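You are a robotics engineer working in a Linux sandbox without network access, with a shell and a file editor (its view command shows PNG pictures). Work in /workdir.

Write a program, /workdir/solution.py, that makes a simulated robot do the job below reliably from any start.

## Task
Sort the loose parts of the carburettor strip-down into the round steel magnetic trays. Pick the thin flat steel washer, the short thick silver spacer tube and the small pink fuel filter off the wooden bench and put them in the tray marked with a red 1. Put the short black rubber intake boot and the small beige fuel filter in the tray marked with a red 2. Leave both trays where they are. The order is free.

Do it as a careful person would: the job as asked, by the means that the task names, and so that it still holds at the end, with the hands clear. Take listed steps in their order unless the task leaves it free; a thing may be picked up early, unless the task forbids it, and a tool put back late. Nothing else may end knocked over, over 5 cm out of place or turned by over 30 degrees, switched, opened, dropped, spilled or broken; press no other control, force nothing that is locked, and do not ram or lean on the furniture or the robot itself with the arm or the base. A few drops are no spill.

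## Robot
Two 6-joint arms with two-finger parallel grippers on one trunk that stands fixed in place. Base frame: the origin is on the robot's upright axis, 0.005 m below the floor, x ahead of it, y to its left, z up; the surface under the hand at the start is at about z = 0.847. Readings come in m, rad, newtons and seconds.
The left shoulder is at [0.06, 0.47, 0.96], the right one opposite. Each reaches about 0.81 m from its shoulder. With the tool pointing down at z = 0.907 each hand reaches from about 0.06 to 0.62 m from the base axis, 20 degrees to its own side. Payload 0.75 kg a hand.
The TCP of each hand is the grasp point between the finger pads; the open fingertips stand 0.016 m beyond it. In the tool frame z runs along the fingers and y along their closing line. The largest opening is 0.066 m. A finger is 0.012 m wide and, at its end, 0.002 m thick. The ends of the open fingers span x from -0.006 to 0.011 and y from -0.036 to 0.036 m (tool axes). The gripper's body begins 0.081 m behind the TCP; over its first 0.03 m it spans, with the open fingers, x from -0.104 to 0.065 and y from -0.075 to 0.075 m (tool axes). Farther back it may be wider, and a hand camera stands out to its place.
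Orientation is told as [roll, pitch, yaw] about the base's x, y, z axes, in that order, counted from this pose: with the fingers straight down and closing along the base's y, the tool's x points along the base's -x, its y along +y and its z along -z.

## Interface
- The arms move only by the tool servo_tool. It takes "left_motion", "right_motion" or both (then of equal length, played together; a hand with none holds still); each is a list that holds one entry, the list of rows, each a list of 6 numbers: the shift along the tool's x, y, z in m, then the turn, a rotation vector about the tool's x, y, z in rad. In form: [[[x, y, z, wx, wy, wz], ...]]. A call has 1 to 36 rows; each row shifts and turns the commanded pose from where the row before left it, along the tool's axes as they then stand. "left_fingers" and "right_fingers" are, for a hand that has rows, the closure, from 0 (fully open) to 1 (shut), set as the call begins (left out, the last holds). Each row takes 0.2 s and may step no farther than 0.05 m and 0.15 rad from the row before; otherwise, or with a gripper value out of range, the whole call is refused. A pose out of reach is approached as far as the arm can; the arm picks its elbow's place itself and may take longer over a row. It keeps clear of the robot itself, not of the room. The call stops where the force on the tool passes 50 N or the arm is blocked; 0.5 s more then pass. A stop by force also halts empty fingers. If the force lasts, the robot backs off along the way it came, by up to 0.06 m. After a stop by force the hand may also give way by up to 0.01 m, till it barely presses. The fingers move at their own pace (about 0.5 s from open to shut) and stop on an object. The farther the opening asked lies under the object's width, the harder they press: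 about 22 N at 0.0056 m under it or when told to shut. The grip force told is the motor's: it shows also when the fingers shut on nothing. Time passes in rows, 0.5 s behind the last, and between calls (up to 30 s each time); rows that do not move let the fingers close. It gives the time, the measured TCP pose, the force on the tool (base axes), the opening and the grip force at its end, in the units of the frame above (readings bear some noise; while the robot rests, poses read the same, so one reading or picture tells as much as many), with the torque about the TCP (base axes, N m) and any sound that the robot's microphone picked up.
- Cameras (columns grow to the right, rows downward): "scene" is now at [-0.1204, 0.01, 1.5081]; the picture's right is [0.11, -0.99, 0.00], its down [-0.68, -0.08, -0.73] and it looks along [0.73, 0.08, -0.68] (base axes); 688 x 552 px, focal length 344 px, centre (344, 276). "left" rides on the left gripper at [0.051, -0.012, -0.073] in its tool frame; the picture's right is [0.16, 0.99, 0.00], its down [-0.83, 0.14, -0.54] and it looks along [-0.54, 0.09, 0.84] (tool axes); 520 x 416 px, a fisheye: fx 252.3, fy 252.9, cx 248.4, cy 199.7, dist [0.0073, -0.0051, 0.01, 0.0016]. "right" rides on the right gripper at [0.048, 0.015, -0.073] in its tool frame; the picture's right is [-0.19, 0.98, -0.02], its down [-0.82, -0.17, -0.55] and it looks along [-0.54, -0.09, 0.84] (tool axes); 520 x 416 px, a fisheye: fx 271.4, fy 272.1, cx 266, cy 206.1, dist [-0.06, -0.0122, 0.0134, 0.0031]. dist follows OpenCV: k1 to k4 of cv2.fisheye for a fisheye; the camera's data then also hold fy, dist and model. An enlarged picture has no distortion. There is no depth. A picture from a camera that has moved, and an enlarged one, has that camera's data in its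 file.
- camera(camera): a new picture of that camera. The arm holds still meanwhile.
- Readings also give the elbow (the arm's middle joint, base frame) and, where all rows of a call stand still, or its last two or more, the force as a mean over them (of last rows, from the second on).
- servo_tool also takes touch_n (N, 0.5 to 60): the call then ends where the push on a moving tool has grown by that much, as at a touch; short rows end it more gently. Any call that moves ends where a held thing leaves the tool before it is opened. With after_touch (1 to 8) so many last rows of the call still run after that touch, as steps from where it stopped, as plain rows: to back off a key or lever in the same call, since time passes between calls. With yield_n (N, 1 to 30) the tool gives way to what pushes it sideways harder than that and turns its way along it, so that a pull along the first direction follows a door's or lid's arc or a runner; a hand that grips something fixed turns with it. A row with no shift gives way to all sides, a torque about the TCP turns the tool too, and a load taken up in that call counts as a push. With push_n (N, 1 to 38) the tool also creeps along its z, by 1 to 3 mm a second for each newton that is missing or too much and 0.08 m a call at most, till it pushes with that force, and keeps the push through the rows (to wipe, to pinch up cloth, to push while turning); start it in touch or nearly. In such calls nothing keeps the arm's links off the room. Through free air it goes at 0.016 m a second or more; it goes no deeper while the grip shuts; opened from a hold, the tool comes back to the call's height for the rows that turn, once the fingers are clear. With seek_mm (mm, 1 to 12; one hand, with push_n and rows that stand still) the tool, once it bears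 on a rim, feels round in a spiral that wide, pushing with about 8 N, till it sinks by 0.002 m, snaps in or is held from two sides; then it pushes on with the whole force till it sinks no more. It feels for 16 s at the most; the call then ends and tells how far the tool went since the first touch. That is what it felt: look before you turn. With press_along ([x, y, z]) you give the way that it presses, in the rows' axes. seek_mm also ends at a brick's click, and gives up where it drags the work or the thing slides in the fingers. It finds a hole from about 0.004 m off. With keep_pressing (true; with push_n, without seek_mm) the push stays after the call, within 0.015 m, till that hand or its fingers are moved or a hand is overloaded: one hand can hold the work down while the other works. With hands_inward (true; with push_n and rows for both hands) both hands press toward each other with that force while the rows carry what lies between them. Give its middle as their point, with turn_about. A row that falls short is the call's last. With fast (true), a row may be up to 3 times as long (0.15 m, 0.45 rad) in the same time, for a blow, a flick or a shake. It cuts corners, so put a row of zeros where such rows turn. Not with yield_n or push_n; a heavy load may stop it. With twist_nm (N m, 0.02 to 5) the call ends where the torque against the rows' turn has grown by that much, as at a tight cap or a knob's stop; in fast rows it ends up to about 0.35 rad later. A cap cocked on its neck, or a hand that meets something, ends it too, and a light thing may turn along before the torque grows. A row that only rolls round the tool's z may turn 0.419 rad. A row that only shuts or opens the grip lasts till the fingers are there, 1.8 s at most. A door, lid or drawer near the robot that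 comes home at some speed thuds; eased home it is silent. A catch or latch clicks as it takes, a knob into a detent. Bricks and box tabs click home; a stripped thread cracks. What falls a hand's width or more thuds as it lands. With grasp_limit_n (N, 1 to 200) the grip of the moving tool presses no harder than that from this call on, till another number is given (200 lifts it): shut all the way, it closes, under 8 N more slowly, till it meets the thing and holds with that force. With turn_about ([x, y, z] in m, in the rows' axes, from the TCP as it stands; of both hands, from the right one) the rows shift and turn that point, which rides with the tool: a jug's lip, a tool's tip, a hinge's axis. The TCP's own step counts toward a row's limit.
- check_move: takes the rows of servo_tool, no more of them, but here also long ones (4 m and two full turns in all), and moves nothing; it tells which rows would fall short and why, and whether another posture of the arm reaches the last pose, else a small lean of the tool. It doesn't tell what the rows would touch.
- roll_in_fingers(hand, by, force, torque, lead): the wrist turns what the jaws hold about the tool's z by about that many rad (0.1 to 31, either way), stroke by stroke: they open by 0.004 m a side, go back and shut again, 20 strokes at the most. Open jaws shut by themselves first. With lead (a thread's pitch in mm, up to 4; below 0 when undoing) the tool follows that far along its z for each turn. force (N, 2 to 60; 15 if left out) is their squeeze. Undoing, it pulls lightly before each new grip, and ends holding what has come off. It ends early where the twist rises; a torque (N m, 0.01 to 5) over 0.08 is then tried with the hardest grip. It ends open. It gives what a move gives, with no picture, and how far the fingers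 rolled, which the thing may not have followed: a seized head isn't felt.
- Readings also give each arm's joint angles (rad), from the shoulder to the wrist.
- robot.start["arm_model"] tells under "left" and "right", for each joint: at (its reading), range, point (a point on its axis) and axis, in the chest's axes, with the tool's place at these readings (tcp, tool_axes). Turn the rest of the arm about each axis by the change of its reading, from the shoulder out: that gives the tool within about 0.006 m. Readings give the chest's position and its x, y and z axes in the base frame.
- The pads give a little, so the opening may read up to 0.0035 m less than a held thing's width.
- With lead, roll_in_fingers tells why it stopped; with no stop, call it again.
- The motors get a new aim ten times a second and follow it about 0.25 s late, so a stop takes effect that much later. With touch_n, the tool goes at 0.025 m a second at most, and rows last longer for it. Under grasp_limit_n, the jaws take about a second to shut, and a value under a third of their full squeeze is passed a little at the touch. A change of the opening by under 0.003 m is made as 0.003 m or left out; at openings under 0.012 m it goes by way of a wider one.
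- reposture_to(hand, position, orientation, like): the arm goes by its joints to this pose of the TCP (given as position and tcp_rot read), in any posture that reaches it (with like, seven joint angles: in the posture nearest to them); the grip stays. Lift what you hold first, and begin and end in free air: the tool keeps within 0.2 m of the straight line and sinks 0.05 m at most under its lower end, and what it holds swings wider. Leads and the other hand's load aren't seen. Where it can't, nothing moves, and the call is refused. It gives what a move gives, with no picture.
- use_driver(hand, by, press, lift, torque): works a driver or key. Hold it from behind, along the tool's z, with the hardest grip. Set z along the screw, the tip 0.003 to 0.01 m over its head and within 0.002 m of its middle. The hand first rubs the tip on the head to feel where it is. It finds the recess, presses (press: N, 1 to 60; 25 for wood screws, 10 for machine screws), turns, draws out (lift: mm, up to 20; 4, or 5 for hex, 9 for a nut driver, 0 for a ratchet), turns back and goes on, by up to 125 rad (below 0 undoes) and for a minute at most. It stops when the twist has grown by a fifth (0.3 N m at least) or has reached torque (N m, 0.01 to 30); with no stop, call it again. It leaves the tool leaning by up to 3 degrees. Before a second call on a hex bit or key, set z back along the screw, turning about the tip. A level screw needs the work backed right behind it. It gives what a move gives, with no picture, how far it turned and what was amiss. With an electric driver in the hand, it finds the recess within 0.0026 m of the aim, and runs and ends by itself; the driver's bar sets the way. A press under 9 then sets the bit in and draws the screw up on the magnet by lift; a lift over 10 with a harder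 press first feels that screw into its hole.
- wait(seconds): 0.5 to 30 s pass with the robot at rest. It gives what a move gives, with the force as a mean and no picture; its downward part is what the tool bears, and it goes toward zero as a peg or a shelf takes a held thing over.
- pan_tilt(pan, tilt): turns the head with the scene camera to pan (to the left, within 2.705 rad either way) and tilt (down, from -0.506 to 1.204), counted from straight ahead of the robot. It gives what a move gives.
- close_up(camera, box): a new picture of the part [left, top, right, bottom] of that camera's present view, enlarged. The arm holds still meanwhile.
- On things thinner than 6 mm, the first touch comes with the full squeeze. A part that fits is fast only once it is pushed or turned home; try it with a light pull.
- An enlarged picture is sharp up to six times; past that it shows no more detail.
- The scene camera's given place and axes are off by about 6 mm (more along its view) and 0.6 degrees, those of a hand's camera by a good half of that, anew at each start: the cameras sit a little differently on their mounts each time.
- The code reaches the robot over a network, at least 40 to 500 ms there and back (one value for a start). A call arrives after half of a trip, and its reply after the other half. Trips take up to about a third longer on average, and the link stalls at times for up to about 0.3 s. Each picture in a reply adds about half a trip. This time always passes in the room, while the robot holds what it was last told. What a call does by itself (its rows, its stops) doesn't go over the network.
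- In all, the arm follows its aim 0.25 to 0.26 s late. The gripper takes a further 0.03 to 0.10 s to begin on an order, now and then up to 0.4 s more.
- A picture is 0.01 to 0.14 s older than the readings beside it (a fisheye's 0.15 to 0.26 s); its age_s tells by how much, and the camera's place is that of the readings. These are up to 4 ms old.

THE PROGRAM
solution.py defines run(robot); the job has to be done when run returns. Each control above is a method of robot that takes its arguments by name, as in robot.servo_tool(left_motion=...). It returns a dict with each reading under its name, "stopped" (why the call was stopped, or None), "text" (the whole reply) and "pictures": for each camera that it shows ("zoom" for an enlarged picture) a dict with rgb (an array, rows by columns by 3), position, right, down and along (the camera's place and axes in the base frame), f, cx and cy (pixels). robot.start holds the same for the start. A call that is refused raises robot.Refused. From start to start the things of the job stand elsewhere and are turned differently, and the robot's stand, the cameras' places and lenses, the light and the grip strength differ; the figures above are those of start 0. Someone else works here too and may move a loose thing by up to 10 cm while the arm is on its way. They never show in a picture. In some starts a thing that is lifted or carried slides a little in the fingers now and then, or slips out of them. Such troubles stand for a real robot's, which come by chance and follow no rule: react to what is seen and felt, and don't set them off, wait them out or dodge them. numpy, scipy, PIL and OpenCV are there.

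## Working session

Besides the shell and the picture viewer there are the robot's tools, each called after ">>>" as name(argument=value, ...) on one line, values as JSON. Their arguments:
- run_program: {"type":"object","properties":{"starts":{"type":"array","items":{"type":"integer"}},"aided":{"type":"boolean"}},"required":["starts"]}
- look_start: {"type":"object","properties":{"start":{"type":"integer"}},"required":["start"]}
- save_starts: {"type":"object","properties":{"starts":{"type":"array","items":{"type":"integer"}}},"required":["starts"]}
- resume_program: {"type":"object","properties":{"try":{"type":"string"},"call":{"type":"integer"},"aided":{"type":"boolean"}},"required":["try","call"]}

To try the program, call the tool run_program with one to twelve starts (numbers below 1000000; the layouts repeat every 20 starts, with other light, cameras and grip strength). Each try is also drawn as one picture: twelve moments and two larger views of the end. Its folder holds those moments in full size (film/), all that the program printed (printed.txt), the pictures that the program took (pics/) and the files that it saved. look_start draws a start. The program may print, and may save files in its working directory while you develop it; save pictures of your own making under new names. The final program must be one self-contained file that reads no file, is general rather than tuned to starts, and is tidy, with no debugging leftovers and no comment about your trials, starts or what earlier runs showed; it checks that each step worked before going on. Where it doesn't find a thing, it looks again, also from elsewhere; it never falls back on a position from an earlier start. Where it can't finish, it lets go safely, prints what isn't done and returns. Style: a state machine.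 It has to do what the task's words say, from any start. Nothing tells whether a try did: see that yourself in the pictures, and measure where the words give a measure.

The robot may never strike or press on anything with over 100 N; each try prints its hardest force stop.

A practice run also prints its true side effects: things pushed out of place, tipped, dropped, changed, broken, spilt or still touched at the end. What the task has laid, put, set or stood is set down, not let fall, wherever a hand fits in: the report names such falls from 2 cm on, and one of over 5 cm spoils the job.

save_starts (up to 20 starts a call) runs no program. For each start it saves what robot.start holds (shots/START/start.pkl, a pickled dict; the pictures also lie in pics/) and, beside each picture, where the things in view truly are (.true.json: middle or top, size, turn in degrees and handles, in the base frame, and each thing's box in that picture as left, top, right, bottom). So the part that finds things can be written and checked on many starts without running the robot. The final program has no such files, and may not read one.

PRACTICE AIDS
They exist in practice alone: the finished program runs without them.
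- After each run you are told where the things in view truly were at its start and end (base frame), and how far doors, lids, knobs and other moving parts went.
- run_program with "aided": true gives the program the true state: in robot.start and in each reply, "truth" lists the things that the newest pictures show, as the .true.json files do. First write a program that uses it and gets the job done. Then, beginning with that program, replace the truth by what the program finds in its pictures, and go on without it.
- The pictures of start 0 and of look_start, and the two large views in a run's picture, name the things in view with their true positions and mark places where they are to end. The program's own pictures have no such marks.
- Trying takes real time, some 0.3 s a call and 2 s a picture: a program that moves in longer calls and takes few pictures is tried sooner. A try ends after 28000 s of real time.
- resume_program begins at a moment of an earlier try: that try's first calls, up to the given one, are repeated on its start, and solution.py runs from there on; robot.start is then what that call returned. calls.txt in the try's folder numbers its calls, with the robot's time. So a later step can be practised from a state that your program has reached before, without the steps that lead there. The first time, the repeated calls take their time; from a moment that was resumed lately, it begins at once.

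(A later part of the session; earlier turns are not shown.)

```bash
cd /workdir && cat exp9.py cases.py && wc -l src/*.py && cat src/70_job.py
```

```text
_W=[]
def run(robot):
    global PINCH_FORCE,PINCH_PRESS
    j=Job(robot); out=[]
    try:
        j.survey(); j.measure(); B=j.bench
        for case in CASES:
            c=dict(roll=0,force=20,press=8); c.update(case)
            PINCH_FORCE,PINCH_PRESS=c['force'],c['press']; j.rolls=cycle([-np.radians(c['roll'])]); j.approaches.clear()
            if 'washer' not in B.parts: j.survey()
            if 'washer' not in B.parts: out.append('gone'); break
            s=State.CHOOSE
            for _ in range(3):
                if s is not State.GRASP and 'washer' in B.parts: j.plan(B.parts['washer'],j.arms); s=j.approach()
            if s is not State.GRASP: out.append('noapp'); continue
            a=j.grip.arm; _W.clear(); s=j.grasp(); res='MISS'
            if s is State.CARRY:
                g=j.grip; a.glide([g.pose.moved(0.012*UP)]); a.rest(3); res='LOST'
                B.parts['washer']=g.part
                if a.opening>0.005:
                    res='OK'; a.lower(g.pose.moved(0.003*UP)); a.bear_down()
                else: a.rise(B.z+HOVER)
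                j.let_go(a,g.opening)
            out.append(f"{' '.join(f'{k}{v}' for k,v in case.items())} | {_hold(j.grip)} | {' '.join(_W)} {res}")
    except Exception: print(traceback.format_exc()[-900:])
    j.finish()
    open('log.txt','w').write('\n'.join(_L)); open('cases.txt','w').write('\n'.join(out)+'\n'); print(' '.join(o.split()[-1] for o in out))
def _td(j,r,b,*x):
    a=j.grip.arm; p=a.pose; o=(j.bench.parts['washer'].centre-p.place(FINGERTIP))@p.axes*1e3
    _W.append(f"x{o[0]:.1f} y{o[1]:.1f} roll{np.degrees(p.axes[2,1]):.1f} pit{-np.degrees(p.axes[2,0]):.1f} F{np.linalg.norm(a.reply[a.name+'_force']):.0f} {a.reply['t']-b:.0f}s")
_wrap(Job,'touch_down',_td,lambda j,*x:j.grip.arm.reply['t'])
CASES=[dict(m,roll=r) for m in (dict(force=20,press=8),dict(force=14,press=3)) for r in (0,1,-1,2,-2,3,-3)]
  116 src/10_base.py
  148 src/20_bench.py
  298 src/30_things.py
  224 src/35_find.py
  296 src/40_arm.py
  111 src/50_survey.py
  219 src/60_plan.py
  372 src/70_job.py
 1784 total


GRIP_FORCE, PINCH_FORCE, PINCH_PRESS = 10, 20, 8
PINCH_ROLLS = np.radians([0, 0, 0.9, -0.9, 0.4, -0.4, 1.5, -1.5])
MOST_APPROACHES = 12
WIDEST_SEARCH = 0.7
HOVER = 0.06


class State(Enum):
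    SURVEY = auto()
    MEASURE = auto()
    CHOOSE = auto()
    SEARCH = auto()
    APPROACH = auto()
    GRASP = auto()
    CARRY = auto()
    RELEASE = auto()
    CHECK = auto()
    RECOVER = auto()
    FINISH = auto()
    DONE = auto()


class Job:
    """The state machine. Each state has a method of its name, which returns the next state."""

    def __init__(self, robot):
        self.robot = robot
        self.arms = [Arm(robot, name) for name in HANDS]
        self.top = np.clip(max(arm.read.position[2] for arm in self.arms), 1.15, 1.21)
        self.scene = View.of(robot.start["pictures"]["scene"])
        self.bench = self.grip = self.place = self.hand_over = None
        self.entered, self.approaches, self.lifts, self.trays_missed = (Counter() for _ in range(4))
        self.surveyed = self.scaled = self.sure_of_height = False
        self.breadth, self.leads, self.not_set_down = 0.35, [], set()
        self.rolls = cycle(PINCH_ROLLS)

    def run(self):
        state = State.SURVEY
        while state is not State.DONE:
            self.entered[state] += 1
            try:
                state = getattr(self, state.name.lower())()
            except self.robot.Refused as refusal:
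                print(f"A call was refused in {state.name}: {refusal}")
                state = State.RECOVER if self.entered[State.RECOVER] < 5 else State.DONE
        for name in self.unsorted():
            print(f"Not done: the {name} is not known to be in tray {KINDS[name].tray}.")
        for name in self.not_set_down:
            print(f"Not done: the {name} slipped out of the fingers and has not been set down since.")

    def survey(self):
        """Maps the bench with the scene camera."""
        survey, eye = Survey(self.robot, self.arms, self.robot.start["pictures"]["scene"]), self.scene.position
        interest = survey.interest([self.bench.z] if self.bench else [0.83, 0.99], self.breadth)
        self.scene, self.surveyed = survey.take(interest, self.top, 0.004 / self.breadth), True
        self.scene.position = eye
        return self.take_stock() if self.bench else State.MEASURE

    def measure(self):
        """Finds the bench's height from where a hand's camera and the scene camera see the same wood."""
        middle = self.scene.at_height(self.scene.lens[:2, 2], 0.9)
        for swing, arm in product((0, 0.4, -0.4), sorted(self.arms, key=lambda arm: distance(arm.shoulder, middle))):
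            self.make_room(arm)
            aim = arm.from_polar(bearing(middle - arm.shoulder) + swing, 0.36, self.top, lean_y=-0.3)
            arm.follow([aim, aim])
            arm.calibrate()
            z = bench_height(self.scene, arm)
            if z is not None:
                self.bench = Bench(self.scene, z, [arm.shoulder for arm in self.arms])
                return self.take_stock()
        return State.FINISH

    def choose(self):
        """Picks the next part and the hold on it, or decides to look again, and more widely."""
        bench = self.bench
        missing = any(name not in bench.parts for name in KINDS) or any(digit not in bench.trays for digit in TRAYS)
        if missing and self.leads:
            return State.SEARCH
        if any(self.wants_moving(name) and self.plan(bench.parts[name], self.arms) for name in KINDS):
            return State.APPROACH
        if not self.surveyed:
            return State.SURVEY
        if not missing or self.breadth > WIDEST_SEARCH:
            return State.FINISH
        ahead = about_z(bearing(self.scene.axes[2]))[:2, :2]
        self.leads = [bench.middle + ahead @ offset for offset in product((-0.12, 0.05), (0.3, 0.1, -0.1, -0.3))]
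        self.breadth, self.surveyed = 1.5 * self.breadth, False
        if self.breadth > WIDEST_SEARCH:
            bench.allow_touching()
        return State.SEARCH

    def search(self):
        """Looks with a hand's camera at the next place where something that is missing may be."""
        xy = self.leads.pop(0)
        arm, view = self.look_down_on(xy)
        if view:
            if any(digit not in self.bench.trays for digit in TRAYS):
                self.bench.note_trays(view, xy, 0.25)
            for name in [name for name in KINDS if name not in self.bench.parts]:
                self.spot(arm, view, name)
        return State.CHOOSE

    def approach(self):
        """Goes over the part and makes sure that it is still there."""
        arm, bench, name = self.grip.arm, self.bench, self.grip.part.name
        self.approaches[name] += 1
        self.surveyed = False
        if not self.travel(arm, viewing_pose(arm, self.grip.pose, bench.z + HOVER + arm.sag)):
            return State.CHOOSE
        arm.calibrate()
        view = self.localise(arm, 0.06) or arm.look()
        if not (self.confirm(arm, name) or self.spot(arm, view, name)):
            bench.refute(name)
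            return State.SURVEY
        moved = distance(bench.parts[name].xy, self.grip.part.xy) > 0.02
        return State.GRASP if not moved and self.plan(bench.parts[name], [arm]) else State.CHOOSE

    def grasp(self):
        """Takes a last look from just above the part, closes on it and lifts it."""
        grip, bench = self.grip, self.bench
        arm, part = grip.arm, grip.part
        self.travel(arm, grip.pose.at_height(bench.z + HOVER + arm.sag))
        arm.calibrate()
        if arm.settle(grip.pose.moved(0.03 * UP), opening=grip.opening):
            located = self.localise(arm, 0.02)
            seen = self.confirm(arm, part.name)
            if seen and (part.upright or abs(wrapped(seen.yaw - part.yaw, np.pi)) < 0.6):
                pose = grip.pose.moved(seen.centre - part.centre)
                if self.touch_down(pose, located) if part.flat else arm.lower(pose) < (0.005 if self.scaled else 0.008):
                    arm.rest(6, opening=0, grasp_limit_n=PINCH_FORCE if part.flat else GRIP_FORCE)
                    if self.holding():
                        seen = bench.parts.pop(part.name)
                        self.grip = grip.as_closed(seen)
                        self.lifts[part.name] += 1
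                        self.not_set_down.add(part.name)
                        arm.load = self.grip.load
                        return State.CARRY
        self.let_go(arm, grip.opening)
        return State.CHOOSE

    def carry(self):
        """Brings the part over its tray, and plans its place there by what the hand's camera shows."""
        arm, digit = self.grip.arm, KINDS[self.grip.part.name].tray
        self.place = self.plan_place()
        mishap = self.bring(viewing_pose(arm, self.place.pose, self.carrying_height()))
        if mishap:
            return mishap
        self.sure_of_height = self.localise(arm, 0.05) is not None and self.scaled
        if self.bench.trays[digit].holds(self.place.part.xy):
            missed = not self.inspect_tray(arm, digit)
            self.trays_missed[digit] += missed
            if missed and self.trays_missed[digit] < 3:
                self.place, self.sure_of_height = self.grip, False
            else:
                self.place = self.plan_place()
        return self.bring(self.place.pose.at_height(self.carrying_height())) or State.RELEASE

    def release(self):
        """Sets the part down and lets go of it."""
        arm, place, name = self.place.arm, self.place, self.place.part.name
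        arm.settle(place.pose.moved(0.028 * UP))
        margin = 0.004 if self.holding() and self.sure_of_height and place.pose.pitch < VIEWING_PITCH else 0.012
        if self.has_lost_part() or arm.lower(place.pose.moved(margin * UP)) + margin > 0.018 and self.has_lost_part():
            return State.SURVEY
        arm.bear_down()
        self.let_go(arm, place.opening)
        self.bench.parts[name] = place.part
        self.not_set_down.remove(name)
        return State.CHECK if self.bench.is_sorted(name) else State.CHOOSE if self.hand_over else State.SURVEY

    def check(self):
        """Looks whether the part lies in its tray."""
        arm, bench, name = self.place.arm, self.bench, self.place.part.name
        pose = viewing_pose(arm, self.place.pose, bench.z + HOVER + arm.sag + 0.015)
        arm.go(pose, pose, opening=MAX_OPENING)
        self.inspect_tray(arm, KINDS[name].tray)
        return State.CHOOSE if bench.parts[name].score else State.SURVEY

    def recover(self):
        """Sets down what a hand holds, so that the job can be taken up afresh."""
        for arm in self.arms:
            if len(arm.load):
                arm.bear_down()
                self.let_go(arm, self.grip.opening)
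        return State.SURVEY if self.entered[State.RECOVER] < 4 else State.FINISH

    def finish(self):
        for arm in self.arms:
            arm.follow([arm.aim.at_height(self.top)], opening=MAX_OPENING)
        return State.DONE

    def take_stock(self):
        """Enters the newest survey. What it lacks may be one of its doubtful finds, or lie in or behind a tray."""
        bench, eye = self.bench, self.scene.position[:2]
        bench.note_scene(self.scene)
        self.leads = [part.xy for part in bench.doubtful]
        self.leads += [tray.xy + 0.04 * heading(bearing(tray.xy - eye)) for _, tray in sorted(bench.trays.items())]
        return State.CHOOSE

    def unsorted(self):
        return [name for name in KINDS if not (self.bench and self.bench.is_sorted(name))]

    def wants_moving(self, name):
        """True for a part that is outside its tray, has fallen into it or has come to rest on its wall."""
        part, tray = self.bench.parts.get(name), self.bench.trays.get(KINDS[name].tray)
        if not part or not tray or self.approaches[name] >= MOST_APPROACHES:
            return False
        on_wall = distance(part.xy, tray.xy) > 0.53 * tray.radius and not part.flat
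        return not tray.holds(part.xy) or name in self.not_set_down or on_wall and self.approaches[name] < 4

    def plan(self, part, arms):
        """Plans the hold on a part. If no arm reaches both it and its tray, one arm first lays it near the other."""
        bench = self.bench
        self.grip, self.hand_over = plan_grip(bench, arms, part, InTray(bench.trays[KINDS[part.name].tray])), None
        if bench.is_sorted(part.name) and part.name not in self.not_set_down:
            return self.grip is not None and self.grip.cost < 30
        for arm in arms:
            if not self.grip:
                self.hand_over = HandOver(bench, self.arms, self.other(arm))
                self.grip = plan_grip(bench, [arm], part, self.hand_over)
        return self.grip is not None

    def plan_place(self):
        """Where to set the held part down; back where it was if nowhere else will do."""
        tray = self.bench.trays[KINDS[self.grip.part.name].tray]
        return plan_release(self.bench, self.grip, self.hand_over or InTray(tray)) or self.grip

    def carrying_height(self):
        """The TCP's height at which the held part passes over a tray's rim."""
        rim = self.bench.trays[KINDS[self.place.part.name].tray].centre[2]
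        return rim + 0.013 + self.place.pose.position[2] - self.place.part.base

    def touch_down(self, pose, located):
        """Sets both open fingertips on the bench beside a flat part. Tells whether they got there.

        They must lie level to a degree, so after two failed pinches the hand is rolled a little either way.
        """
        arm, part = self.grip.arm, self.grip.part
        camera = arm.pose.place(arm.mount[1])[2] - self.bench.z
        arm.lower(pose.moved((0.004 if self.scaled else 0.008) * UP))
        arm.bear_down()
        early = arm.pose.position[2] - pose.position[2]
        if abs(early) > 0.014:
            return False
        if located and not self.scaled:
            self.rescale(1 - early / camera, arm, early)
        else:
            arm.shift = arm.shift - early * UP
        self.confirm(arm, part.name)
        pose = self.grip.pose.moved(self.bench.parts[part.name].centre - part.centre)
        tolerances = [0.0007 if pose.pitch > 0.05 else 0.002, 0.002, np.inf, 0.005, 0.03, 0.1]
        arm.slide(Pose(pose.position, pose.axes @ turned_by([next(self.rolls), 0, 0])), tolerances)
        arm.bear_down(PINCH_PRESS)
        return True

    def rescale(self, factor, arm, early):
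        """Gives the map its true scale and height, now that an arm has felt the bench this much too early."""
        under_camera = np.append(arm.pose.place(arm.mount[1])[:2], self.bench.z)
        self.bench.rescale(factor, under_camera, under_camera + early * UP - arm.shift)
        for each in self.arms:
            each.shift = np.zeros(3)
        self.scaled = True

    def holding(self):
        """Tells whether the fingers have stopped at the part's width; on a part that lies askew they stay wider."""
        grip = self.grip
        return 0.55 * grip.width < grip.arm.opening < grip.width + (0.001 if grip.part.flat else 1.4 * grip.play)

    def has_lost_part(self):
        """Tells whether the part has slipped out of the fingers; if so, the hand is made ready again."""
        arm = self.grip.arm
        if arm.slipped:
            arm.rest(6)
            arm.slipped = False
        lost = arm.opening < 0.003
        if lost:
            print(f"The {self.grip.part.name} slipped out of the fingers.")
            arm.rise(self.bench.z + HOVER)
            self.let_go(arm, MAX_OPENING)
        return lost

    def bring(self, pose):
        """Takes the part to pose, low enough for a slip to do no harm. If that fails, returns the state to go to."""
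        arm = self.grip.arm
        for _ in range(3):
            arrived = arm.glide(low_way(self.bench, arm, pose))
            if self.has_lost_part():
                return State.SURVEY
            if arrived:
                return None
        return State.RECOVER

    def let_go(self, arm, opening):
        arm.rest(4, opening=opening)
        arm.load, arm.slipped = NOTHING, False
        arm.rise(self.bench.z + HOVER)

    def other(self, arm):
        return next(each for each in self.arms if each is not arm)

    def make_room(self, arm):
        """Takes the other arm to its own side."""
        other = self.other(arm)
        if other.aim.position[2] < self.top - 0.02 or other.side * other.to_polar(other.aim)[0] < 0.3:
            other.park(other.from_polar(0.4 * other.side, 0.28, self.top))

    def travel(self, arm, pose):
        """Takes an empty hand over everything on the way to pose. Tells whether it got there."""
        self.make_room(arm)
        if arm.aim.position[2] > self.top - 0.02:
            arm.follow([arm.from_polar(arm.to_polar(pose)[0], 0.3, self.top)])
        z = min(safe_height(self.bench, arm, pose), self.top - 0.03)
        arm.go(arm.pose.at_height(max(z, arm.pose.position[2])), pose.at_height(z), pose, pose)
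        return arm.is_at(pose, arm.sag + 0.015)

    def look_down_on(self, xy):
        point = np.append(xy, self.bench.z + 0.02)
        options = [(strain(arm, pose), arm, pose) for arm in self.arms for pose in reach_over(arm, point)]
        cost, arm, pose = min(options, key=lambda option: option[0])
        if np.isfinite(cost) and self.travel(arm, viewing_pose(arm, pose, self.bench.z + 0.14)):
            arm.rest(opening=MAX_OPENING)
            return arm, self.localise(arm, 0.06)
        return arm, None

    def localise(self, arm, slack):
        """Corrects an arm's pose by what its camera sees of the wood. Returns that view, or None."""
        view = localise(self.scene, arm.look(), self.bench.z, slack)
        if view:
            arm.correct(view)
            cast = cast_against(self.scene, view, self.bench.z)
            view.remove_cast(cast)
            arm.cast = arm.cast + cast
        return view

    def confirm(self, arm, name, guess=None):
        """Looks closely at where a part is thought to be, and enters it if it is there."""
        guess = guess or self.bench.parts[name]
        part = self.bench.confirm(arm.look_at(guess.centre), guess)
        if part:
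            self.bench.parts[name] = part
            self.bench.clutter.leave_out([part])
        return part

    def spot(self, arm, view, name):
        """Looks for a part anywhere in a hand's view, and then closely at what is most like it."""
        bench = self.bench
        candidates = list(bench.candidates_on_wood(Plan(view, arm.pose.position, 0.22, bench.z, 0.0015), name))
        for tray in bench.trays.values():
            if self.lifts[name] and distance(tray.xy, arm.pose.position) < 0.12:
                candidates += bench.candidates_in(tray, arm.look_at(np.append(tray.xy, tray.floor), 0.065), name)
        return any(self.confirm(arm, name, replace(guess, score=0)) for guess in likeliest(candidates))

    def inspect_tray(self, arm, digit):
        """Enters where a tray and the parts in it now are. Tells whether the tray is about where it was."""
        bench, tray = self.bench, self.bench.trays[digit]
        view = arm.look_at(np.append(tray.xy, tray.floor), 0.09)
        seen = fit_tray(view, tray, 0.03, [tray.size])
        in_sight = sample(view.valid, view.project(seen.outline(view.position)[0])).mean()
        if seen.score < max(0.2, 0.5 * in_sight):
            return False
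        bench.trays[digit] = replace(tray, xy=seen.xy)
        inside = [replace(part, xy=part.xy + seen.xy - tray.xy) for part in bench.parts.values() if tray.holds(part.xy)]
        for part in inside:
            found = bench.confirm(view, part) or convincing(bench.candidates_in(seen, view, part.name))
            bench.parts[part.name] = found or part
        return True


def run(robot):
    Job(robot).run()
```

```bash
cd /workdir && cat src/40_arm.py && cat overlay.py
```

```text
FINGERTIP = np.array([0.0025, 0.0, 0.016])
WRIST_SPAN = 0.601
USUAL_SAG, MOST_SAG = 0.045, 0.1
FINGER_DEPTHS = (0, 0.004, 0.008, 0.013, 0.02, 0.03, 0.04, 0.055, 0.075)
FINGER = np.array([FINGERTIP + [x * (0.005 + 0.33 * depth), y * min(0.002 + 0.43 * depth, 0.03), -depth]
                   for depth, x, y in product(FINGER_DEPTHS, (-1, 0, 1), (0, 1))])
HAND_BODY = np.array([*product((-0.03, 0, 0.03), np.linspace(-0.078, 0.078, 11), [-0.077]),
                      *product((0.045, 0.063), np.linspace(-0.03, 0.03, 5), (-0.066, -0.085, -0.11)),
                      *product((-0.115, -0.09, -0.065), (-0.03, 0, 0.03), [-0.098]),
                      *product((-0.045, 0.045), (-0.04, 0, 0.04), (-0.15, -0.2))])
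WIDE_BOX = (-0.85, -0.68, 0.85, 0.28)
FINGER_BOX = (-0.52, -0.42, 0.52, 0.32)
NOTHING = np.zeros((0, 3))


def finger_points(opening):
    """Points on each of the two fingers, in the tool frame."""
    return [(FINGER + [0, opening / 2, 0]) * [1, side, 1] for side in (-1, 1)]


def finger_edges(opening):
    """The outline of both fingertips as the hand's camera sees it, in the tool frame."""
    edges = []
    for side in (-1, 1):
        near, far = (FINGERTIP + [x, side * opening / 2, 0] for x in (0.005, -0.005))
        outer = near + [0, side * 0.0019, 0]
        for start, end in ((outer + [0.0037, side * 0.0077, -0.018], outer), (near, far),
                           (far, far + [-0.0087, side * 0.0024, -0.025])):
            points, steps = line(start, end, 14)
            edges.append((points[2:-2], side * steps[2:-2]))
    return joined(edges)


def fit_mount(view, opening):
    """A hand's view with the pose in the tool frame that suits the fingers' outline, and the share that fits."""
    points, steps = finger_edges(opening)
    light = blur(colours(view.rgb)[..., 0], 1.0)
    along = view.project(points + steps) - view.project(points)
    outward = along[:, ::-1] * [-1, 1] / np.linalg.norm(along, axis=1, keepdims=True)
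    doubt = np.repeat([0.004, 0.005], 3)

    def contrast(pixels):
        return np.clip(sample(light, pixels + 4 * outward) - sample(light, pixels - 4 * outward), -0.4, 0.4)

    def changed(by):
        shift, turn = np.split(by * doubt, 2)
        return View(view.rgb, view.lens, view.axes @ turned_by(turn).T, view.position + shift)

    shifts = np.stack(np.meshgrid(*[np.linspace(-0.012, 0.012, 25)] * 3), axis=-1).reshape(-1, 1, 3)
    change = np.append(shifts[contrast(view.project(points - shifts)).mean(axis=1).argmax(), 0], np.zeros(3)) / doubt
    for reach in (6, 4, 4):
        across = changed(change).project(points) + np.linspace(-reach, reach, 81)[:, None, None] * outward
        rise = sample(np.exp(light), across + outward) - sample(np.exp(light), across - outward)
        found = across[rise.argmax(axis=0), np.arange(len(points))]
        fit = least_squares(lambda by: np.append(((changed(by).project(points) - found) * outward).sum(axis=1), by),
                            change, loss="soft_l1")
        change = fit.x
    return changed(change), np.mean((np.abs(fit.fun[:-6]) < 1) & (contrast(found) > 0.2))


class Arm:
    """One arm: its readings, the pose it was last told, and how far its hand truly lies from the readings."""

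    def __init__(self, robot, name):
        self.robot, self.name = robot, name
        self.side = 1 if name == "left" else -1
        model = robot.start["arm_model"][name]
        joints = np.array(model["point"])
        self.shoulder = robot.start["chest position"] + joints[1]
        self.upper, self.fore, self.hand = np.linalg.norm(np.diff([*joints[1::2], model["tcp"]], axis=0), axis=1)
        self.note(robot.start)
        self.aim, self.aim_known = self.read, True
        self.shift, self.turn = np.zeros(3), np.eye(3)
        self.camera = robot.start["pictures"][name]
        eye = View.of(self.camera)
        self.given_mount = (eye.axes @ self.read.axes, (eye.position - self.read.position) @ self.read.axes)
        self.mount, self.mount_fit, self.calibrated = self.given_mount, 0.0, False
        self.cast = np.zeros(2)
        self.load, self.slipped, self.sag = NOTHING, False, USUAL_SAG

    def note(self, reply):
        axes = Rotation.from_euler("xyz", reply[f"{self.name}_tcp_rot"]).as_matrix() @ FINGERS_DOWN
        self.read = Pose(np.array(reply[f"{self.name}_position"]), axes)
        self.opening = reply[f"{self.name}_grip_width"]
        self.borne = reply[f"{self.name}_force"][2]
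        self.joints = list(reply[f"{self.name}_joint angles"])

    @property
    def pose(self):
        """Where the hand truly is, on the scene camera's map."""
        return Pose(self.read.position + self.shift, self.turn @ self.read.axes)

    def reading_for(self, pose):
        return Pose(pose.position - self.shift, self.turn.T @ pose.axes)

    def wrist(self, pose):
        return pose.position - self.hand * pose.axes[:, 2]

    def elbow(self, pose):
        along = self.wrist(pose) - self.shoulder
        span = np.linalg.norm(along)
        along /= span
        across = UP - along * along[2]
        ahead = min(self.upper, (span ** 2 + self.upper ** 2 - self.fore ** 2) / (2 * span))
        return self.shoulder + ahead * along + np.sqrt(self.upper ** 2 - ahead ** 2) * across / np.linalg.norm(across)

    def to_polar(self, pose):
        """The wrist's bearing and distance from the shoulder, the TCP's height, and the hand's lean and twist."""
        wrist = self.wrist(pose) - self.shoulder
        local = about_z(-bearing(wrist)) @ pose.axes @ FINGERS_DOWN
        lean = np.cross(UP, local[:, 2])
        lean *= np.arccos(np.clip(local[2, 2], -1, 1)) / max(np.linalg.norm(lean), 1e-9)
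        twist = bearing((turned_by(-lean) @ local)[:, 0])
        return np.array([bearing(wrist), np.hypot(*wrist[:2]), pose.position[2], *lean[:2], twist])

    def from_polar(self, azimuth, radius, z, lean_x=0.0, lean_y=0.0, twist=0.0):
        """The pose with these polar measures, drawn in as far as the arm's length asks."""
        axes = about_z(azimuth) @ turned_by([lean_x, lean_y, 0]) @ about_z(twist) @ FINGERS_DOWN
        rise = z - self.hand * axes[2, 2] - self.shoulder[2]
        radius = min(radius, np.sqrt(WRIST_SPAN ** 2 - rise ** 2))
        return Pose(np.append(self.shoulder[:2] + radius * heading(azimuth) + self.hand * axes[:2, 2], z), axes)

    def path(self, poses, step):
        """Poses a step apart at most that swing about the shoulder through these."""
        path = poses[:1]
        for pose in poses[1:]:
            start, end = self.to_polar(path[-1]), self.to_polar(pose)
            coarse = [self.from_polar(*polar) for polar in np.linspace(start, end, 7)]
            strides = np.linalg.norm(rows_along(coarse).reshape(-1, 2, 3), axis=-1) / [step, min(5 * step, 0.13)]
            count = int(6 * strides.max()) + 1
            path += [self.from_polar(*polar) for polar in np.linspace(start, end, count + 1)[1:]]
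        return path

    def follow(self, aims, step=0.03, opening=None, **options):
        """Leads the aim through these poses. Returns why the arm stopped short of the last, or None."""
        if opening is not None:
            options[f"{self.name}_fingers"] = float(np.clip(1 - opening / MAX_OPENING, 0, 1))
        path = self.path([self.aim, *aims], step)
        for first in range(0, len(path) - 1, 36):
            part = path[first:first + 37]
            reply = self.robot.servo_tool(**{f"{self.name}_motion": [rows_along(part).tolist()]}, **options)
            self.note(reply)
            self.aim = part[-1]
            self.slipped |= "left the tool" in reply["text"]
            short = "out of reach" in reply["text"]
            self.aim_known &= not (short or reply["stopped"])
            far_off = (np.abs(rows_along([self.read, self.aim])) > np.repeat([0.03, 0.1], 3)).any()
            if reply["stopped"] or short and far_off:
                self.aim = self.read
                return reply["stopped"] or "the arm fell short"
            self.sag = np.clip(self.aim.position[2] - self.read.position[2], self.sag, MOST_SAG)
        return None

    def go(self, *poses, **options):
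        """Takes the hand through these true poses, to within its sag."""
        return self.follow([self.reading_for(pose) for pose in poses], **options)

    def lag(self):
        """The shift and the turn by which the hand trails its aim."""
        return np.append(np.clip(self.aim.position - self.read.position, -0.018, MOST_SAG),
                         np.clip(rotation_vector(self.aim.axes @ self.read.axes.T), -0.07, 0.07))

    def steer(self, pose, lag, **options):
        """Aims past a true pose nearby by this lag, which makes up for the hand's sag."""
        goal = self.reading_for(pose)
        aim = Pose(goal.position + lag[:3], turned_by(lag[3:]) @ goal.axes)
        return self.follow([aim, aim], **options)

    def glide(self, poses):
        """Steers along these true poses. Tells whether the hand got to the last.

        A joint that turns back sticks at first, so the strides grow only while hand and elbow keep their heights.
        """
        ahead, stride, lag = self.path(poses, 0.002), 0, self.lag()
        for _ in range(len(ahead) + 12):
            lag[2], droop = self.lag()[2], self.elbow(self.aim) - self.elbow(self.read)
            if self.steer(ahead[0], lag, step=0.025):
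                break
            too_low = ahead[0].position[2] - self.pose.position[2]
            if too_low < 0.006 and len(ahead) == 1:
                return True
            sticks = abs(too_low) > 0.0025 or abs(self.elbow(self.aim) - self.elbow(self.read) - droop)[2] > 0.002
            stride = 0 if too_low > 0.008 else 1 if sticks else min(stride + 1, 12)
            ahead = ahead[stride:] or ahead[-1:]
        return False

    def is_at(self, pose, near, level=0.2):
        shift, turn = rows_along([self.pose, pose]).reshape(2, 3)
        return np.linalg.norm(shift) < near and abs(turn[0]) < level

    def settle(self, pose, **options):
        """Brings the hand to a true pose in free air. Tells whether it got near."""
        for _ in range(6):
            self.steer(pose, self.lag(), step=0.015, **options)
            if self.is_at(pose, 0.003, 0.008):
                break
        return self.is_at(pose, 0.012)

    def lower(self, pose):
        """Eases the hand down to a true pose, or until something bears it. Returns how far above it stays."""
        above = np.inf
        for _ in range(10):
            stopped = self.steer(pose, self.lag(), step=0.005)
            before, above = above, self.pose.position[2] - pose.position[2]
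            if stopped or above < 0.0015 or (self.borne > 9 and before - above < 0.001):
                break
        return above

    def press(self, aim, force):
        """Goes to an aim nearby while pressing down with this force. Returns how far the hand sank."""
        before = self.read.position[2]
        stopped = self.follow([aim] * 8, push_n=force, press_along=(-UP @ aim.axes).tolist())
        sunk = before - self.read.position[2]
        self.aim, self.aim_known = self.read if stopped else aim.moved(-sunk * UP), False
        return sunk

    def bear_down(self, force=2):
        """Lets the hand sink until it rests on what is below."""
        for _ in range(6):
            if self.press(self.aim, force) < 0.001:
                break

    def slide(self, pose, tolerances):
        """Slides the fingertips over what they rest on to a true pose, within these shifts and turns of the tool."""
        for _ in range(8):
            off = rows_along([self.pose, pose.at_height(self.pose.position[2])])[0]
            if (np.abs(off) < tolerances).all():
                break
            self.press(Pose(self.aim.place(off[:3]), self.aim.axes @ turned_by(off[3:])), 2)

    def rise(self, z):
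        """Lifts the hand to z at least. If a stop or a push has left the aim in doubt, it is set anew there."""
        for _ in range(3):
            if self.pose.position[2] < z - 0.005:
                self.follow([self.aim.at_height(z + self.sag - self.shift[2])], step=0.012)
        if not self.aim_known:
            orientation = Rotation.from_matrix(self.aim.axes @ FINGERS_DOWN).as_euler("xyz")
            with suppress(self.robot.Refused):
                self.note(self.robot.reposture_to(hand=self.name, position=self.aim.position.tolist(),
                                                  orientation=orientation.tolist(), like=self.joints))
                self.aim_known = True

    def park(self, aim):
        """Rises, drawing the hand in, and swings round to a high aim."""
        azimuth, radius, z, *_ = self.to_polar(self.aim)
        top = aim.position[2]
        self.follow([self.aim.at_height(min(z + 0.05, top)), self.from_polar(azimuth, min(radius, 0.33), top), aim])

    def rest(self, rows=2, **options):
        return self.follow([self.aim] * rows, **options)

    def photograph(self, box, mount):
        """An enlarged picture of this box (in rad) of the hand's camera, with mount as its pose in the tool frame."""
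        height, width = self.camera["rgb"].shape[:2]
        corners = np.reshape(box, (2, 2)) * self.camera["f"] + [self.camera["cx"], self.camera["cy"]]
        corners = np.clip(corners, 0, [width, height]).astype(int)
        view = View.of(self.robot.close_up(camera=self.name, box=corners.ravel().tolist())["pictures"]["zoom"])
        return View(view.rgb, view.lens, *mount)

    def calibrate(self):
        """Finds how the camera truly sits on the hand from where it sees the empty fingers, till two looks agree."""
        if not self.calibrated:
            self.rest(3, opening=0.04)
            view, fit = fit_mount(self.photograph(FINGER_BOX, self.given_mount), self.opening)
            self.calibrated = min(fit, self.mount_fit) > 0.75 and np.linalg.norm(view.position - self.mount[1]) < 0.0015
            if fit > max(self.mount_fit, 0.6):
                self.mount, self.mount_fit = (view.axes, view.position), fit

    def look(self, box=WIDE_BOX):
        """What the hand's camera sees past the fingers and their load, with its pose on the map."""
        view, pose = self.photograph(box, self.mount), self.pose
        view.remove_cast(self.cast)
        clouds = [view.project(points) for points in (*finger_points(self.opening), self.load) if len(points)]
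        fingers = filled_hulls(view.valid.shape, clouds, 0.015 * view.lens[0, 0])
        return View(view.rgb, view.lens, view.axes @ pose.axes.T, pose.place(view.position), np.uint8(~fingers))

    def look_at(self, point, half=0.045):
        """An enlarged look at what lies within half of a point."""
        ray = self.mount[0] @ ((point - self.pose.position) @ self.pose.axes - self.mount[1])
        angles = np.clip(heading(bearing(ray)) * np.arctan2(np.hypot(*ray[:2]), ray[2]), [-0.8, -0.6], [0.8, 0.6])
        spread = np.clip(half / np.linalg.norm(ray), 0.17, 0.6)
        return self.look([*(angles - spread), *(angles + spread)])

    def correct(self, view):
        """Takes this as the true pose of the hand's camera."""
        axes = view.axes.T @ self.mount[0]
        self.turn = axes @ self.read.axes.T
        self.shift = view.position - axes @ self.mount[1] - self.read.position


def rows_along(path):
    """The steps from each pose to the next, in the tool's axes."""
    return np.array([np.append((b.position - a.position) @ a.axes, rotation_vector(a.axes.T @ b.axes))
                     for a, b in zip(path, path[1:])])


# ---- development overlay
import pickle, traceback
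np.set_printoptions(precision=1,suppress=True,linewidth=2000)
_L=[]; _S=[]
def log(*a): _L.append(' '.join(str(x) for x in a))
def say(*a): log('!!',*a); _S.append(' '.join(str(x) for x in a))
def _wrap(cls,name,after,before=lambda *a,**k:None):
    f=getattr(cls,name)
    def g(self,*a,**k):
        b=before(self,*a,**k); r=f(self,*a,**k); after(self,r,b,*a,**k); return r
    setattr(cls,name,g)
def _hold(h):
    p=h.arm.to_polar(h.pose); return f"{h.arm.name[0]} {h.part.name} p{np.degrees(h.pose.pitch):.0f} tw{np.degrees(p[5]):.0f} r{p[1]:.3f} w{h.width*1e3:.0f}+{h.play*1e3:.0f} c{h.cost:.1f}"
_T=[]
def _state(n):
    def after(j,r,b):
        x=''
        if n in('survey','measure','search') and j.bench:
            B=j.bench; x=f"z{B.z:.3f} s{B.size:.2f} {''.join(sorted(B.trays))} "+' '.join(f"{k[:4]}{p.score:.2f}@{p.xy[0]:.3f},{p.xy[1]:.3f}" for k,p in B.parts.items())
        if n=='survey':
            v=j.scene; k=j.entered[State.SURVEY]
            pickle.dump(dict(mosaic=(cv2.imencode('.jpg',v.rgb,[1,97])[1],v.lens,v.axes,v.position,v.valid[::2,::2])),open(f'scene{k}.pkl','wb'))
        if r in(State.APPROACH,State.GRASP): x=_hold(j.grip)
        if n=='grasp': x=f'opening {j.grip.arm.opening}'
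        if r is State.RELEASE: x=_hold(j.place)+f' opening {j.grip.arm.opening}'
        if n=='check':
            p=j.bench.parts.get(j.place.part.name)
            if p: x=f"{p.score:.2f} moved {distance(p.xy,j.place.part.xy)*1e3:.0f} off {distance(p.xy,j.bench.trays[KINDS[p.name].tray].xy)*1e3:.0f}"
        log(f'== {n} -> {r.name}',x)
        usual={'survey':'MEASURE CHOOSE','measure':'CHOOSE','choose':'APPROACH SURVEY FINISH','approach':'GRASP','grasp':'CARRY','carry':'RELEASE','release':'CHECK','check':'CHOOSE','finish':'DONE'}
        if r.name not in usual.get(n,''): say(n,j.grip.part.name[:5] if j.grip else '','->',r.name)
    _wrap(Job,n,after)
for _s in State:
    if _s is not State.DONE: _state(_s.name.lower())
def _err(a,pose):
    R=about_z(a.to_polar(pose)[0]); return f"{(a.pose.position-pose.position)@R*1e3}{np.degrees(rows_along([pose,a.pose])[0,3:])} lag{(a.read.position-a.aim.position)@R*1e3} F{a.reply[a.name+'_force']}"
def _note(a,r,b,reply):
    a.reply=reply; x=[l for l in reply['text'].split('\n') if not l.startswith(('t:','left_','right_','chest','head')) and 'joints allow' not in l]
    if x: log('   text',reply['t'],' | '.join(x)[:400])
_wrap(Arm,'note',_note)
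_wrap(Arm,'rise',lambda a,r,b,z:log('  rise',b,a.aim_known,'lag',(a.read.position-a.aim.position)*1e3),lambda a,z:a.aim_known)
_wrap(Job,'holding',lambda j,r,b:(log if r else say)('  holding',r,j.grip.arm.reply['t'],j.grip.arm.opening,j.grip.arm.reply[j.grip.arm.name+'_grip_force']))
_wrap(Arm,'follow',lambda a,r,b,*x,**k:r and say('stop',a.reply['t'],r[:75],a.reply[a.name+'_force']))
_wrap(Arm,'settle',lambda a,r,b,pose,**k:log('  settle',r,_err(a,pose)))
_wrap(Arm,'lower',lambda a,r,b,pose,**k:log('  lower',a.reply['t'],_err(a,pose)))
_wrap(Arm,'bear_down',lambda a,r,b,*x,**k:log('  bear',_err(a,b),f'roll{np.degrees(a.pose.axes[2,1]):.1f}'),lambda a,*x,**k:a.pose)
_wrap(Arm,'calibrate',lambda a,r,b:b[0]<.85 and (log if a.mount_fit>=.85 else say)('  cal',a.name,(a.mount[1]-b[1])*1e3,round(a.mount_fit,2)),lambda a:(a.mount_fit,a.mount[1]))
_wrap(Job,'travel',lambda j,r,b,a,pose,*x:(log if r else say)('  travel',r,_err(a,pose)))
_wrap(Job,'localise',lambda j,r,b,a,*x:log('  loc',_err(a,b).split(' lag')[0],'wrist',(a.wrist(a.pose)-a.wrist(b))*1e3) if r else say('noloc',j.grip and j.grip.part.name[:5],x),lambda j,a,*x:a.pose)
_wrap(Job,'rescale',lambda j,r,b,f,a,p:log('  rescale',round(f,3),f'z{j.bench.z:.3f}',' '.join(f"{k[:4]}@{p.xy[0]:.3f},{p.xy[1]:.3f}" for k,p in j.bench.parts.items())))
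_wrap(Job,'inspect_tray',lambda j,r,b,a,d:r or say('tray missed',d))
_V=[]
def _conf(B,r,b,view,part):
    q=r or B.rate(view,part,.012)
    if view is not B.scene: _V.append((dict(view.__dict__,rgb=cv2.imencode('.png',view.rgb)[1],valid=cv2.imencode('.png',view.valid)[1]),q.__dict__,{k:t.__dict__ for k,t in B.trays.items()},{k:t.__dict__ for k,t in B.parts.items()},B.z))
    log('  confirm',len(_V)-1 if view is not B.scene else 'scene',part.name,bool(r),f'{q.score:.2f}',(q.xy-part.xy)*1e3)
_wrap(Bench,'confirm',_conf)
def run(robot):
    try: Job(robot).run()
    except Exception: print(traceback.format_exc()[-900:])
    open('log.txt','w').write('\n'.join(_L)); pickle.dump(_V,open('views.pkl','wb')); print('; '.join(_S)[:700])
_E=[]
_wrap(Arm,'steer',lambda a,r,b,pose,*x,**k:_E.append((a.pose.position[2]-pose.position[2],pose)))
def _glide(a,r,b,poses):
    e=[x*1e3 for x,p in _E if p is not poses[0]] or [0]; zs=[p.position[2]*1e3 for p in poses]
    log('  glide',r,len(poses),'lift',np.int32(np.array(zs)-min(zs)),'first',np.array([x*1e3 for x,p in _E if p is poses[0]]),'err',np.int32(np.rint(e)))
_wrap(Arm,'glide',_glide,lambda a,p:_E.clear())
```

```bash
cd /workdir && cat runs/039_start49/log.txt | cut -c1-200 | tail -70; cat runs/039_start49/printed.txt | tail
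```

```text
  bear [0.1 0.1 0. ][ 0.1 -0.1 -0.1] lag[-2.3  3.2 -0.2] F[3.8, -2.6, 15.8] roll-2.9
     t282.4 tip[ 60.7 326.    0.2] aim[ 64.1 325.1  16.5] roll-3.5 pit-0.4 w15.4 g21.0 F[-3.   1.7  8.1] {'opening': 0, 'grasp_limit_n': 20}
  holding True 282.4 0.0154 21.0
== grasp -> CARRY opening 0.0154
   text 284.0 stopped in row 2 (left hand): the held thing left the tool; the commanded pose is now the measured one
!! stop 284.0 stopped in row 2 (left hand): the held thing left the tool; the commanded p [3.2, -4.6, 2.2]
     t284.0 tip[ 45.9 327.1   6.7] aim[ 48.6 327.2  22.6] roll-0.1 pit0.6 w0.0 g26.1 F[5.6 0.  2.2] {}
  glide False 1 lift [0] first [-5.5] err [0]
     t285.3 tip[ 45.9 327.1   6.7] aim[ 48.6 327.2  22.6] roll-0.1 pit0.6 w0.0 g26.0 F[ 5.2 -0.4  1.9] {}
  rise False True lag [ -0.5   1.4 -13.6]
  rise True True lag [ -0.8   1.9 -13.6]
  travel True [ -1.3  -0.2 -12.2][0.1 2.1 0.1] lag[ -1.3  -0.2 -12.2] F[9.5, -14.9, 2.0]
  loc [-0.4 -1.   0.2][0.1 0.  0.2] wrist [-0.8 -0.2  0.2]
  confirm 21 washer False -0.25 [-9.6  4. ]
== approach -> SURVEY 
!! approach washe -> SURVEY
  confirm scene pink filter True 0.67 [-0.  -0.9]
  confirm scene spacer True 0.70 [-0.1 -0. ]
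  confirm scene beige filter True 0.79 [ 0.4 -0.2]
  confirm scene boot True 0.76 [-0.4  0.1]
== survey -> CHOOSE z0.872 s0.98 1234 wash0.79@0.277,0.133 pink0.67@0.419,0.298 spac0.70@0.489,0.253 beig0.79@0.437,-0.283 boot0.76@0.448,-0.068
  travel True [ 0.7  2.  -1.4][ 0.   0.3 -0.4] lag[ 0.7  2.  -1.4] F[1.8, -1.5, 8.6]
  loc [-0.4  0.1  0.3][-0.   0.1  0.1] wrist [-0.2  0.1  0.3]
  confirm 22 washer True 0.79 [-0.3 -0.5]
== approach -> GRASP l washer p0 tw-15 r0.405 w17+8 c1.1
  travel True [-2.8  1.7 -5.8][0.  0.5 0.3] lag[-2.8  1.7 -5.8] F[-7.7, 14.6, -5.6]
     t319.3 tip[ 33.6 305.4  35.8] aim[ 37.3 302.6  51.8] roll0.0 pit-0.0 w33.1 g0.1 F[4.1 0.2 7.6] {'opening': np.float64(0.033077516521964355)}
     t320.3 tip[ 31.3 304.4  28.6] aim[ 35.1 302.2  45.9] roll-0.1 pit0.1 w33.1 g0.0 F[4.8 1.6 6.1] {'opening': np.float64(0.033077516521964355)}
  settle True [-0.1 -0.5 -1.4][ 0.1  0.1 -0.2] lag[-1.3  1.7 -1.3] F[3.9, -3.3, 6.1]
  loc [0.7 0.8 0.3][-0.1  0.1 -0.4] wrist [ 0.7 -0.6  0.3]
  confirm 23 washer True 0.76 [ 0.5 -0.3]
     t323.0 tip[ 32.7 304.4   4.5] aim[ 35.6 302.9  21.3] roll-0.0 pit-0.3 w33.1 g0.2 F[4.1 0.8 6.8] {}
  lower 323.0 [ 0.8 -0.8  0.5][ 0.  -0.3 -0. ] lag[-0.5  0.9 -0.8] F[2.8, -3.1, 6.8]
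     t325.2 tip[ 32.7 304.4   0.6] aim[ 35.6 302.9  21.3] roll-0.0 pit-0.3 w33.1 g0.0 F[4.2 1.5 8.2] {'push_n': 2}
     t327.4 tip[ 32.7 304.4   0.6] aim[ 35.6 302.9  17.4] roll-0.0 pit-0.3 w33.1 g0.4 F[3.1 0.9 8.8] {'push_n': 2}
  bear [ 0.   0.  -3.9][0. 0. 0.] lag[-0.5  0.9 -0.8] F[2.4, -2.2, 8.8] roll-0.0
  confirm 24 washer True 0.75 [-0.6  0.1]
     t329.9 tip[ 29.7 304.9  -0.3] aim[ 31.2 303.5  16.9] roll1.2 pit-0.2 w32.8 g0.1 F[ 8.6  1.  12.6] {'push_n': 2}
     t332.1 tip[ 29.7 304.9  -0.3] aim[ 31.2 303.5  16.6] roll1.2 pit-0.2 w32.8 g0.0 F[ 6.3  0.4 10.6] {'push_n': 3}
  bear [0. 0. 0.][0. 0. 0.] lag[ 0.8  0.5 -0.9] F[3.5, -5.2, 10.6] roll1.2
     t335.1 tip[ 29.9 304.3  -0.1] aim[ 31.2 303.6  16.6] roll1.1 pit-0.3 w15.7 g12.7 F[ 5.9 -0.4  9.8] {'opening': 0, 'grasp_limit_n': 14}
  holding True 335.1 0.0157 12.7
== grasp -> CARRY opening 0.0157
     t336.1 tip[ 24.3 302.    2.5] aim[ 31.6 303.5  28.6] roll-0.1 pit1.4 w15.4 g12.8 F[-11.   -0.3  -5.1] {}
     t337.1 tip[ 23.1 302.7   5.6] aim[ 32.  303.5  38.1] roll-0.3 pit2.3 w15.4 g12.5 F[-4.1 -1.3 -8.1] {}
     t338.1 tip[ 24.3 303.2   9.7] aim[ 32.5 303.4  44.5] roll-0.4 pit2.6 w15.4 g13.3 F[ -2.2  -0.2 -10.4] {}
  glide True 1 lift [0] first [-9.5 -6.4 -2.3] err [0]
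     t339.4 tip[ 24.3 303.2   9.7] aim[ 32.5 303.4  44.5] roll-0.4 pit2.6 w15.4 g12.2 F[-1.9 -0.1 -9.8] {}
   text 341.1 stopped in row 3 (left hand): the held thing left the tool; the commanded pose is now the measured one
!! stop 341.1 stopped in row 3 (left hand): the held thing left the tool; the commanded p [-1.4, 2.9, -0.9]
     t341.1 tip[ 36.2 303.7   7.7] aim[ 38.5 303.2  23.7] roll-0.0 pit-0.4 w0.0 g0.0 F[-3.2  0.3 -0.9] {}
  lower 341.1 [ 3.5 -0.1  4.8][ 0.  -0.4 -0.2] lag[0. 0. 0.] F[-1.4, 2.9, -0.9]
     t343.4 tip[ 39.3 303.6   5.3] aim[ 38.6 303.2  23.7] roll0.1 pit-1.2 w0.0 g0.1 F[3.5 0.3 7.9] {'push_n': 2}
     t345.6 tip[ 39.2 303.4   1.5] aim[ 38.5 303.2  21.3] roll0.1 pit-1.4 w0.0 g0.0 F[ 3.2 -0.2  7.2] {'push_n': 2}
     t347.8 tip[ 39.2 303.4   1.5] aim[ 38.5 303.2  17.5] roll0.1 pit-1.4 w0.0 g0.1 F[1.9 0.7 7.6] {'push_n': 2}
  bear [ 2.8 -0.3 -6.2][-0.2 -0.9 -0. ] lag[ 2.8 -0.3  0. ] F[1.6, -1.3, 7.6] roll0.1
   text 349.4 heard: thud
     t349.4 tip[ 38.9 303.8   0.4] aim[ 38.5 303.2  17.5] roll0.2 pit-1.1 w33.1 g0.1 F[0.1 0.4 3.8] {'opening': np.float64(0.033077516521964355)}
  rise False True lag [ -1.2   2.1 -14.7]
  travel True [  1.2  -0.3 -12.5][ 0.6  1.8 -0. ] lag[  1.2  -0.3 -12.5] F[8.9, -16.0, 2.4]
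  loc [-0.7 -0.8  0.5][0.1 0.  0.3] wrist [-0.7  0.1  0.5]
  confirm 25 washer False -0.30 [-11.5   9.7]
== approach -> SURVEY 
!! approach washe -> SURVEY
  confirm scene pink filter True 0.68 [-0.1  0.3]
  confirm scene spacer True 0.70 [ 0.  -0.2]
  confirm scene beige filter True 0.79 [-0.5  0.3]
  confirm scene boot True 0.77 [-0.4  0.1]
== survey -> CHOOSE z0.872 s0.98 1234 pink0.68@0.419,0.298 spac0.70@0.489,0.253 beig0.79@0.436,-0.282 boot0.77@0.448,-0.068
== finish -> DONE 
OK OK OK LOST OK LOST LOST noapp OK noapp gone
```

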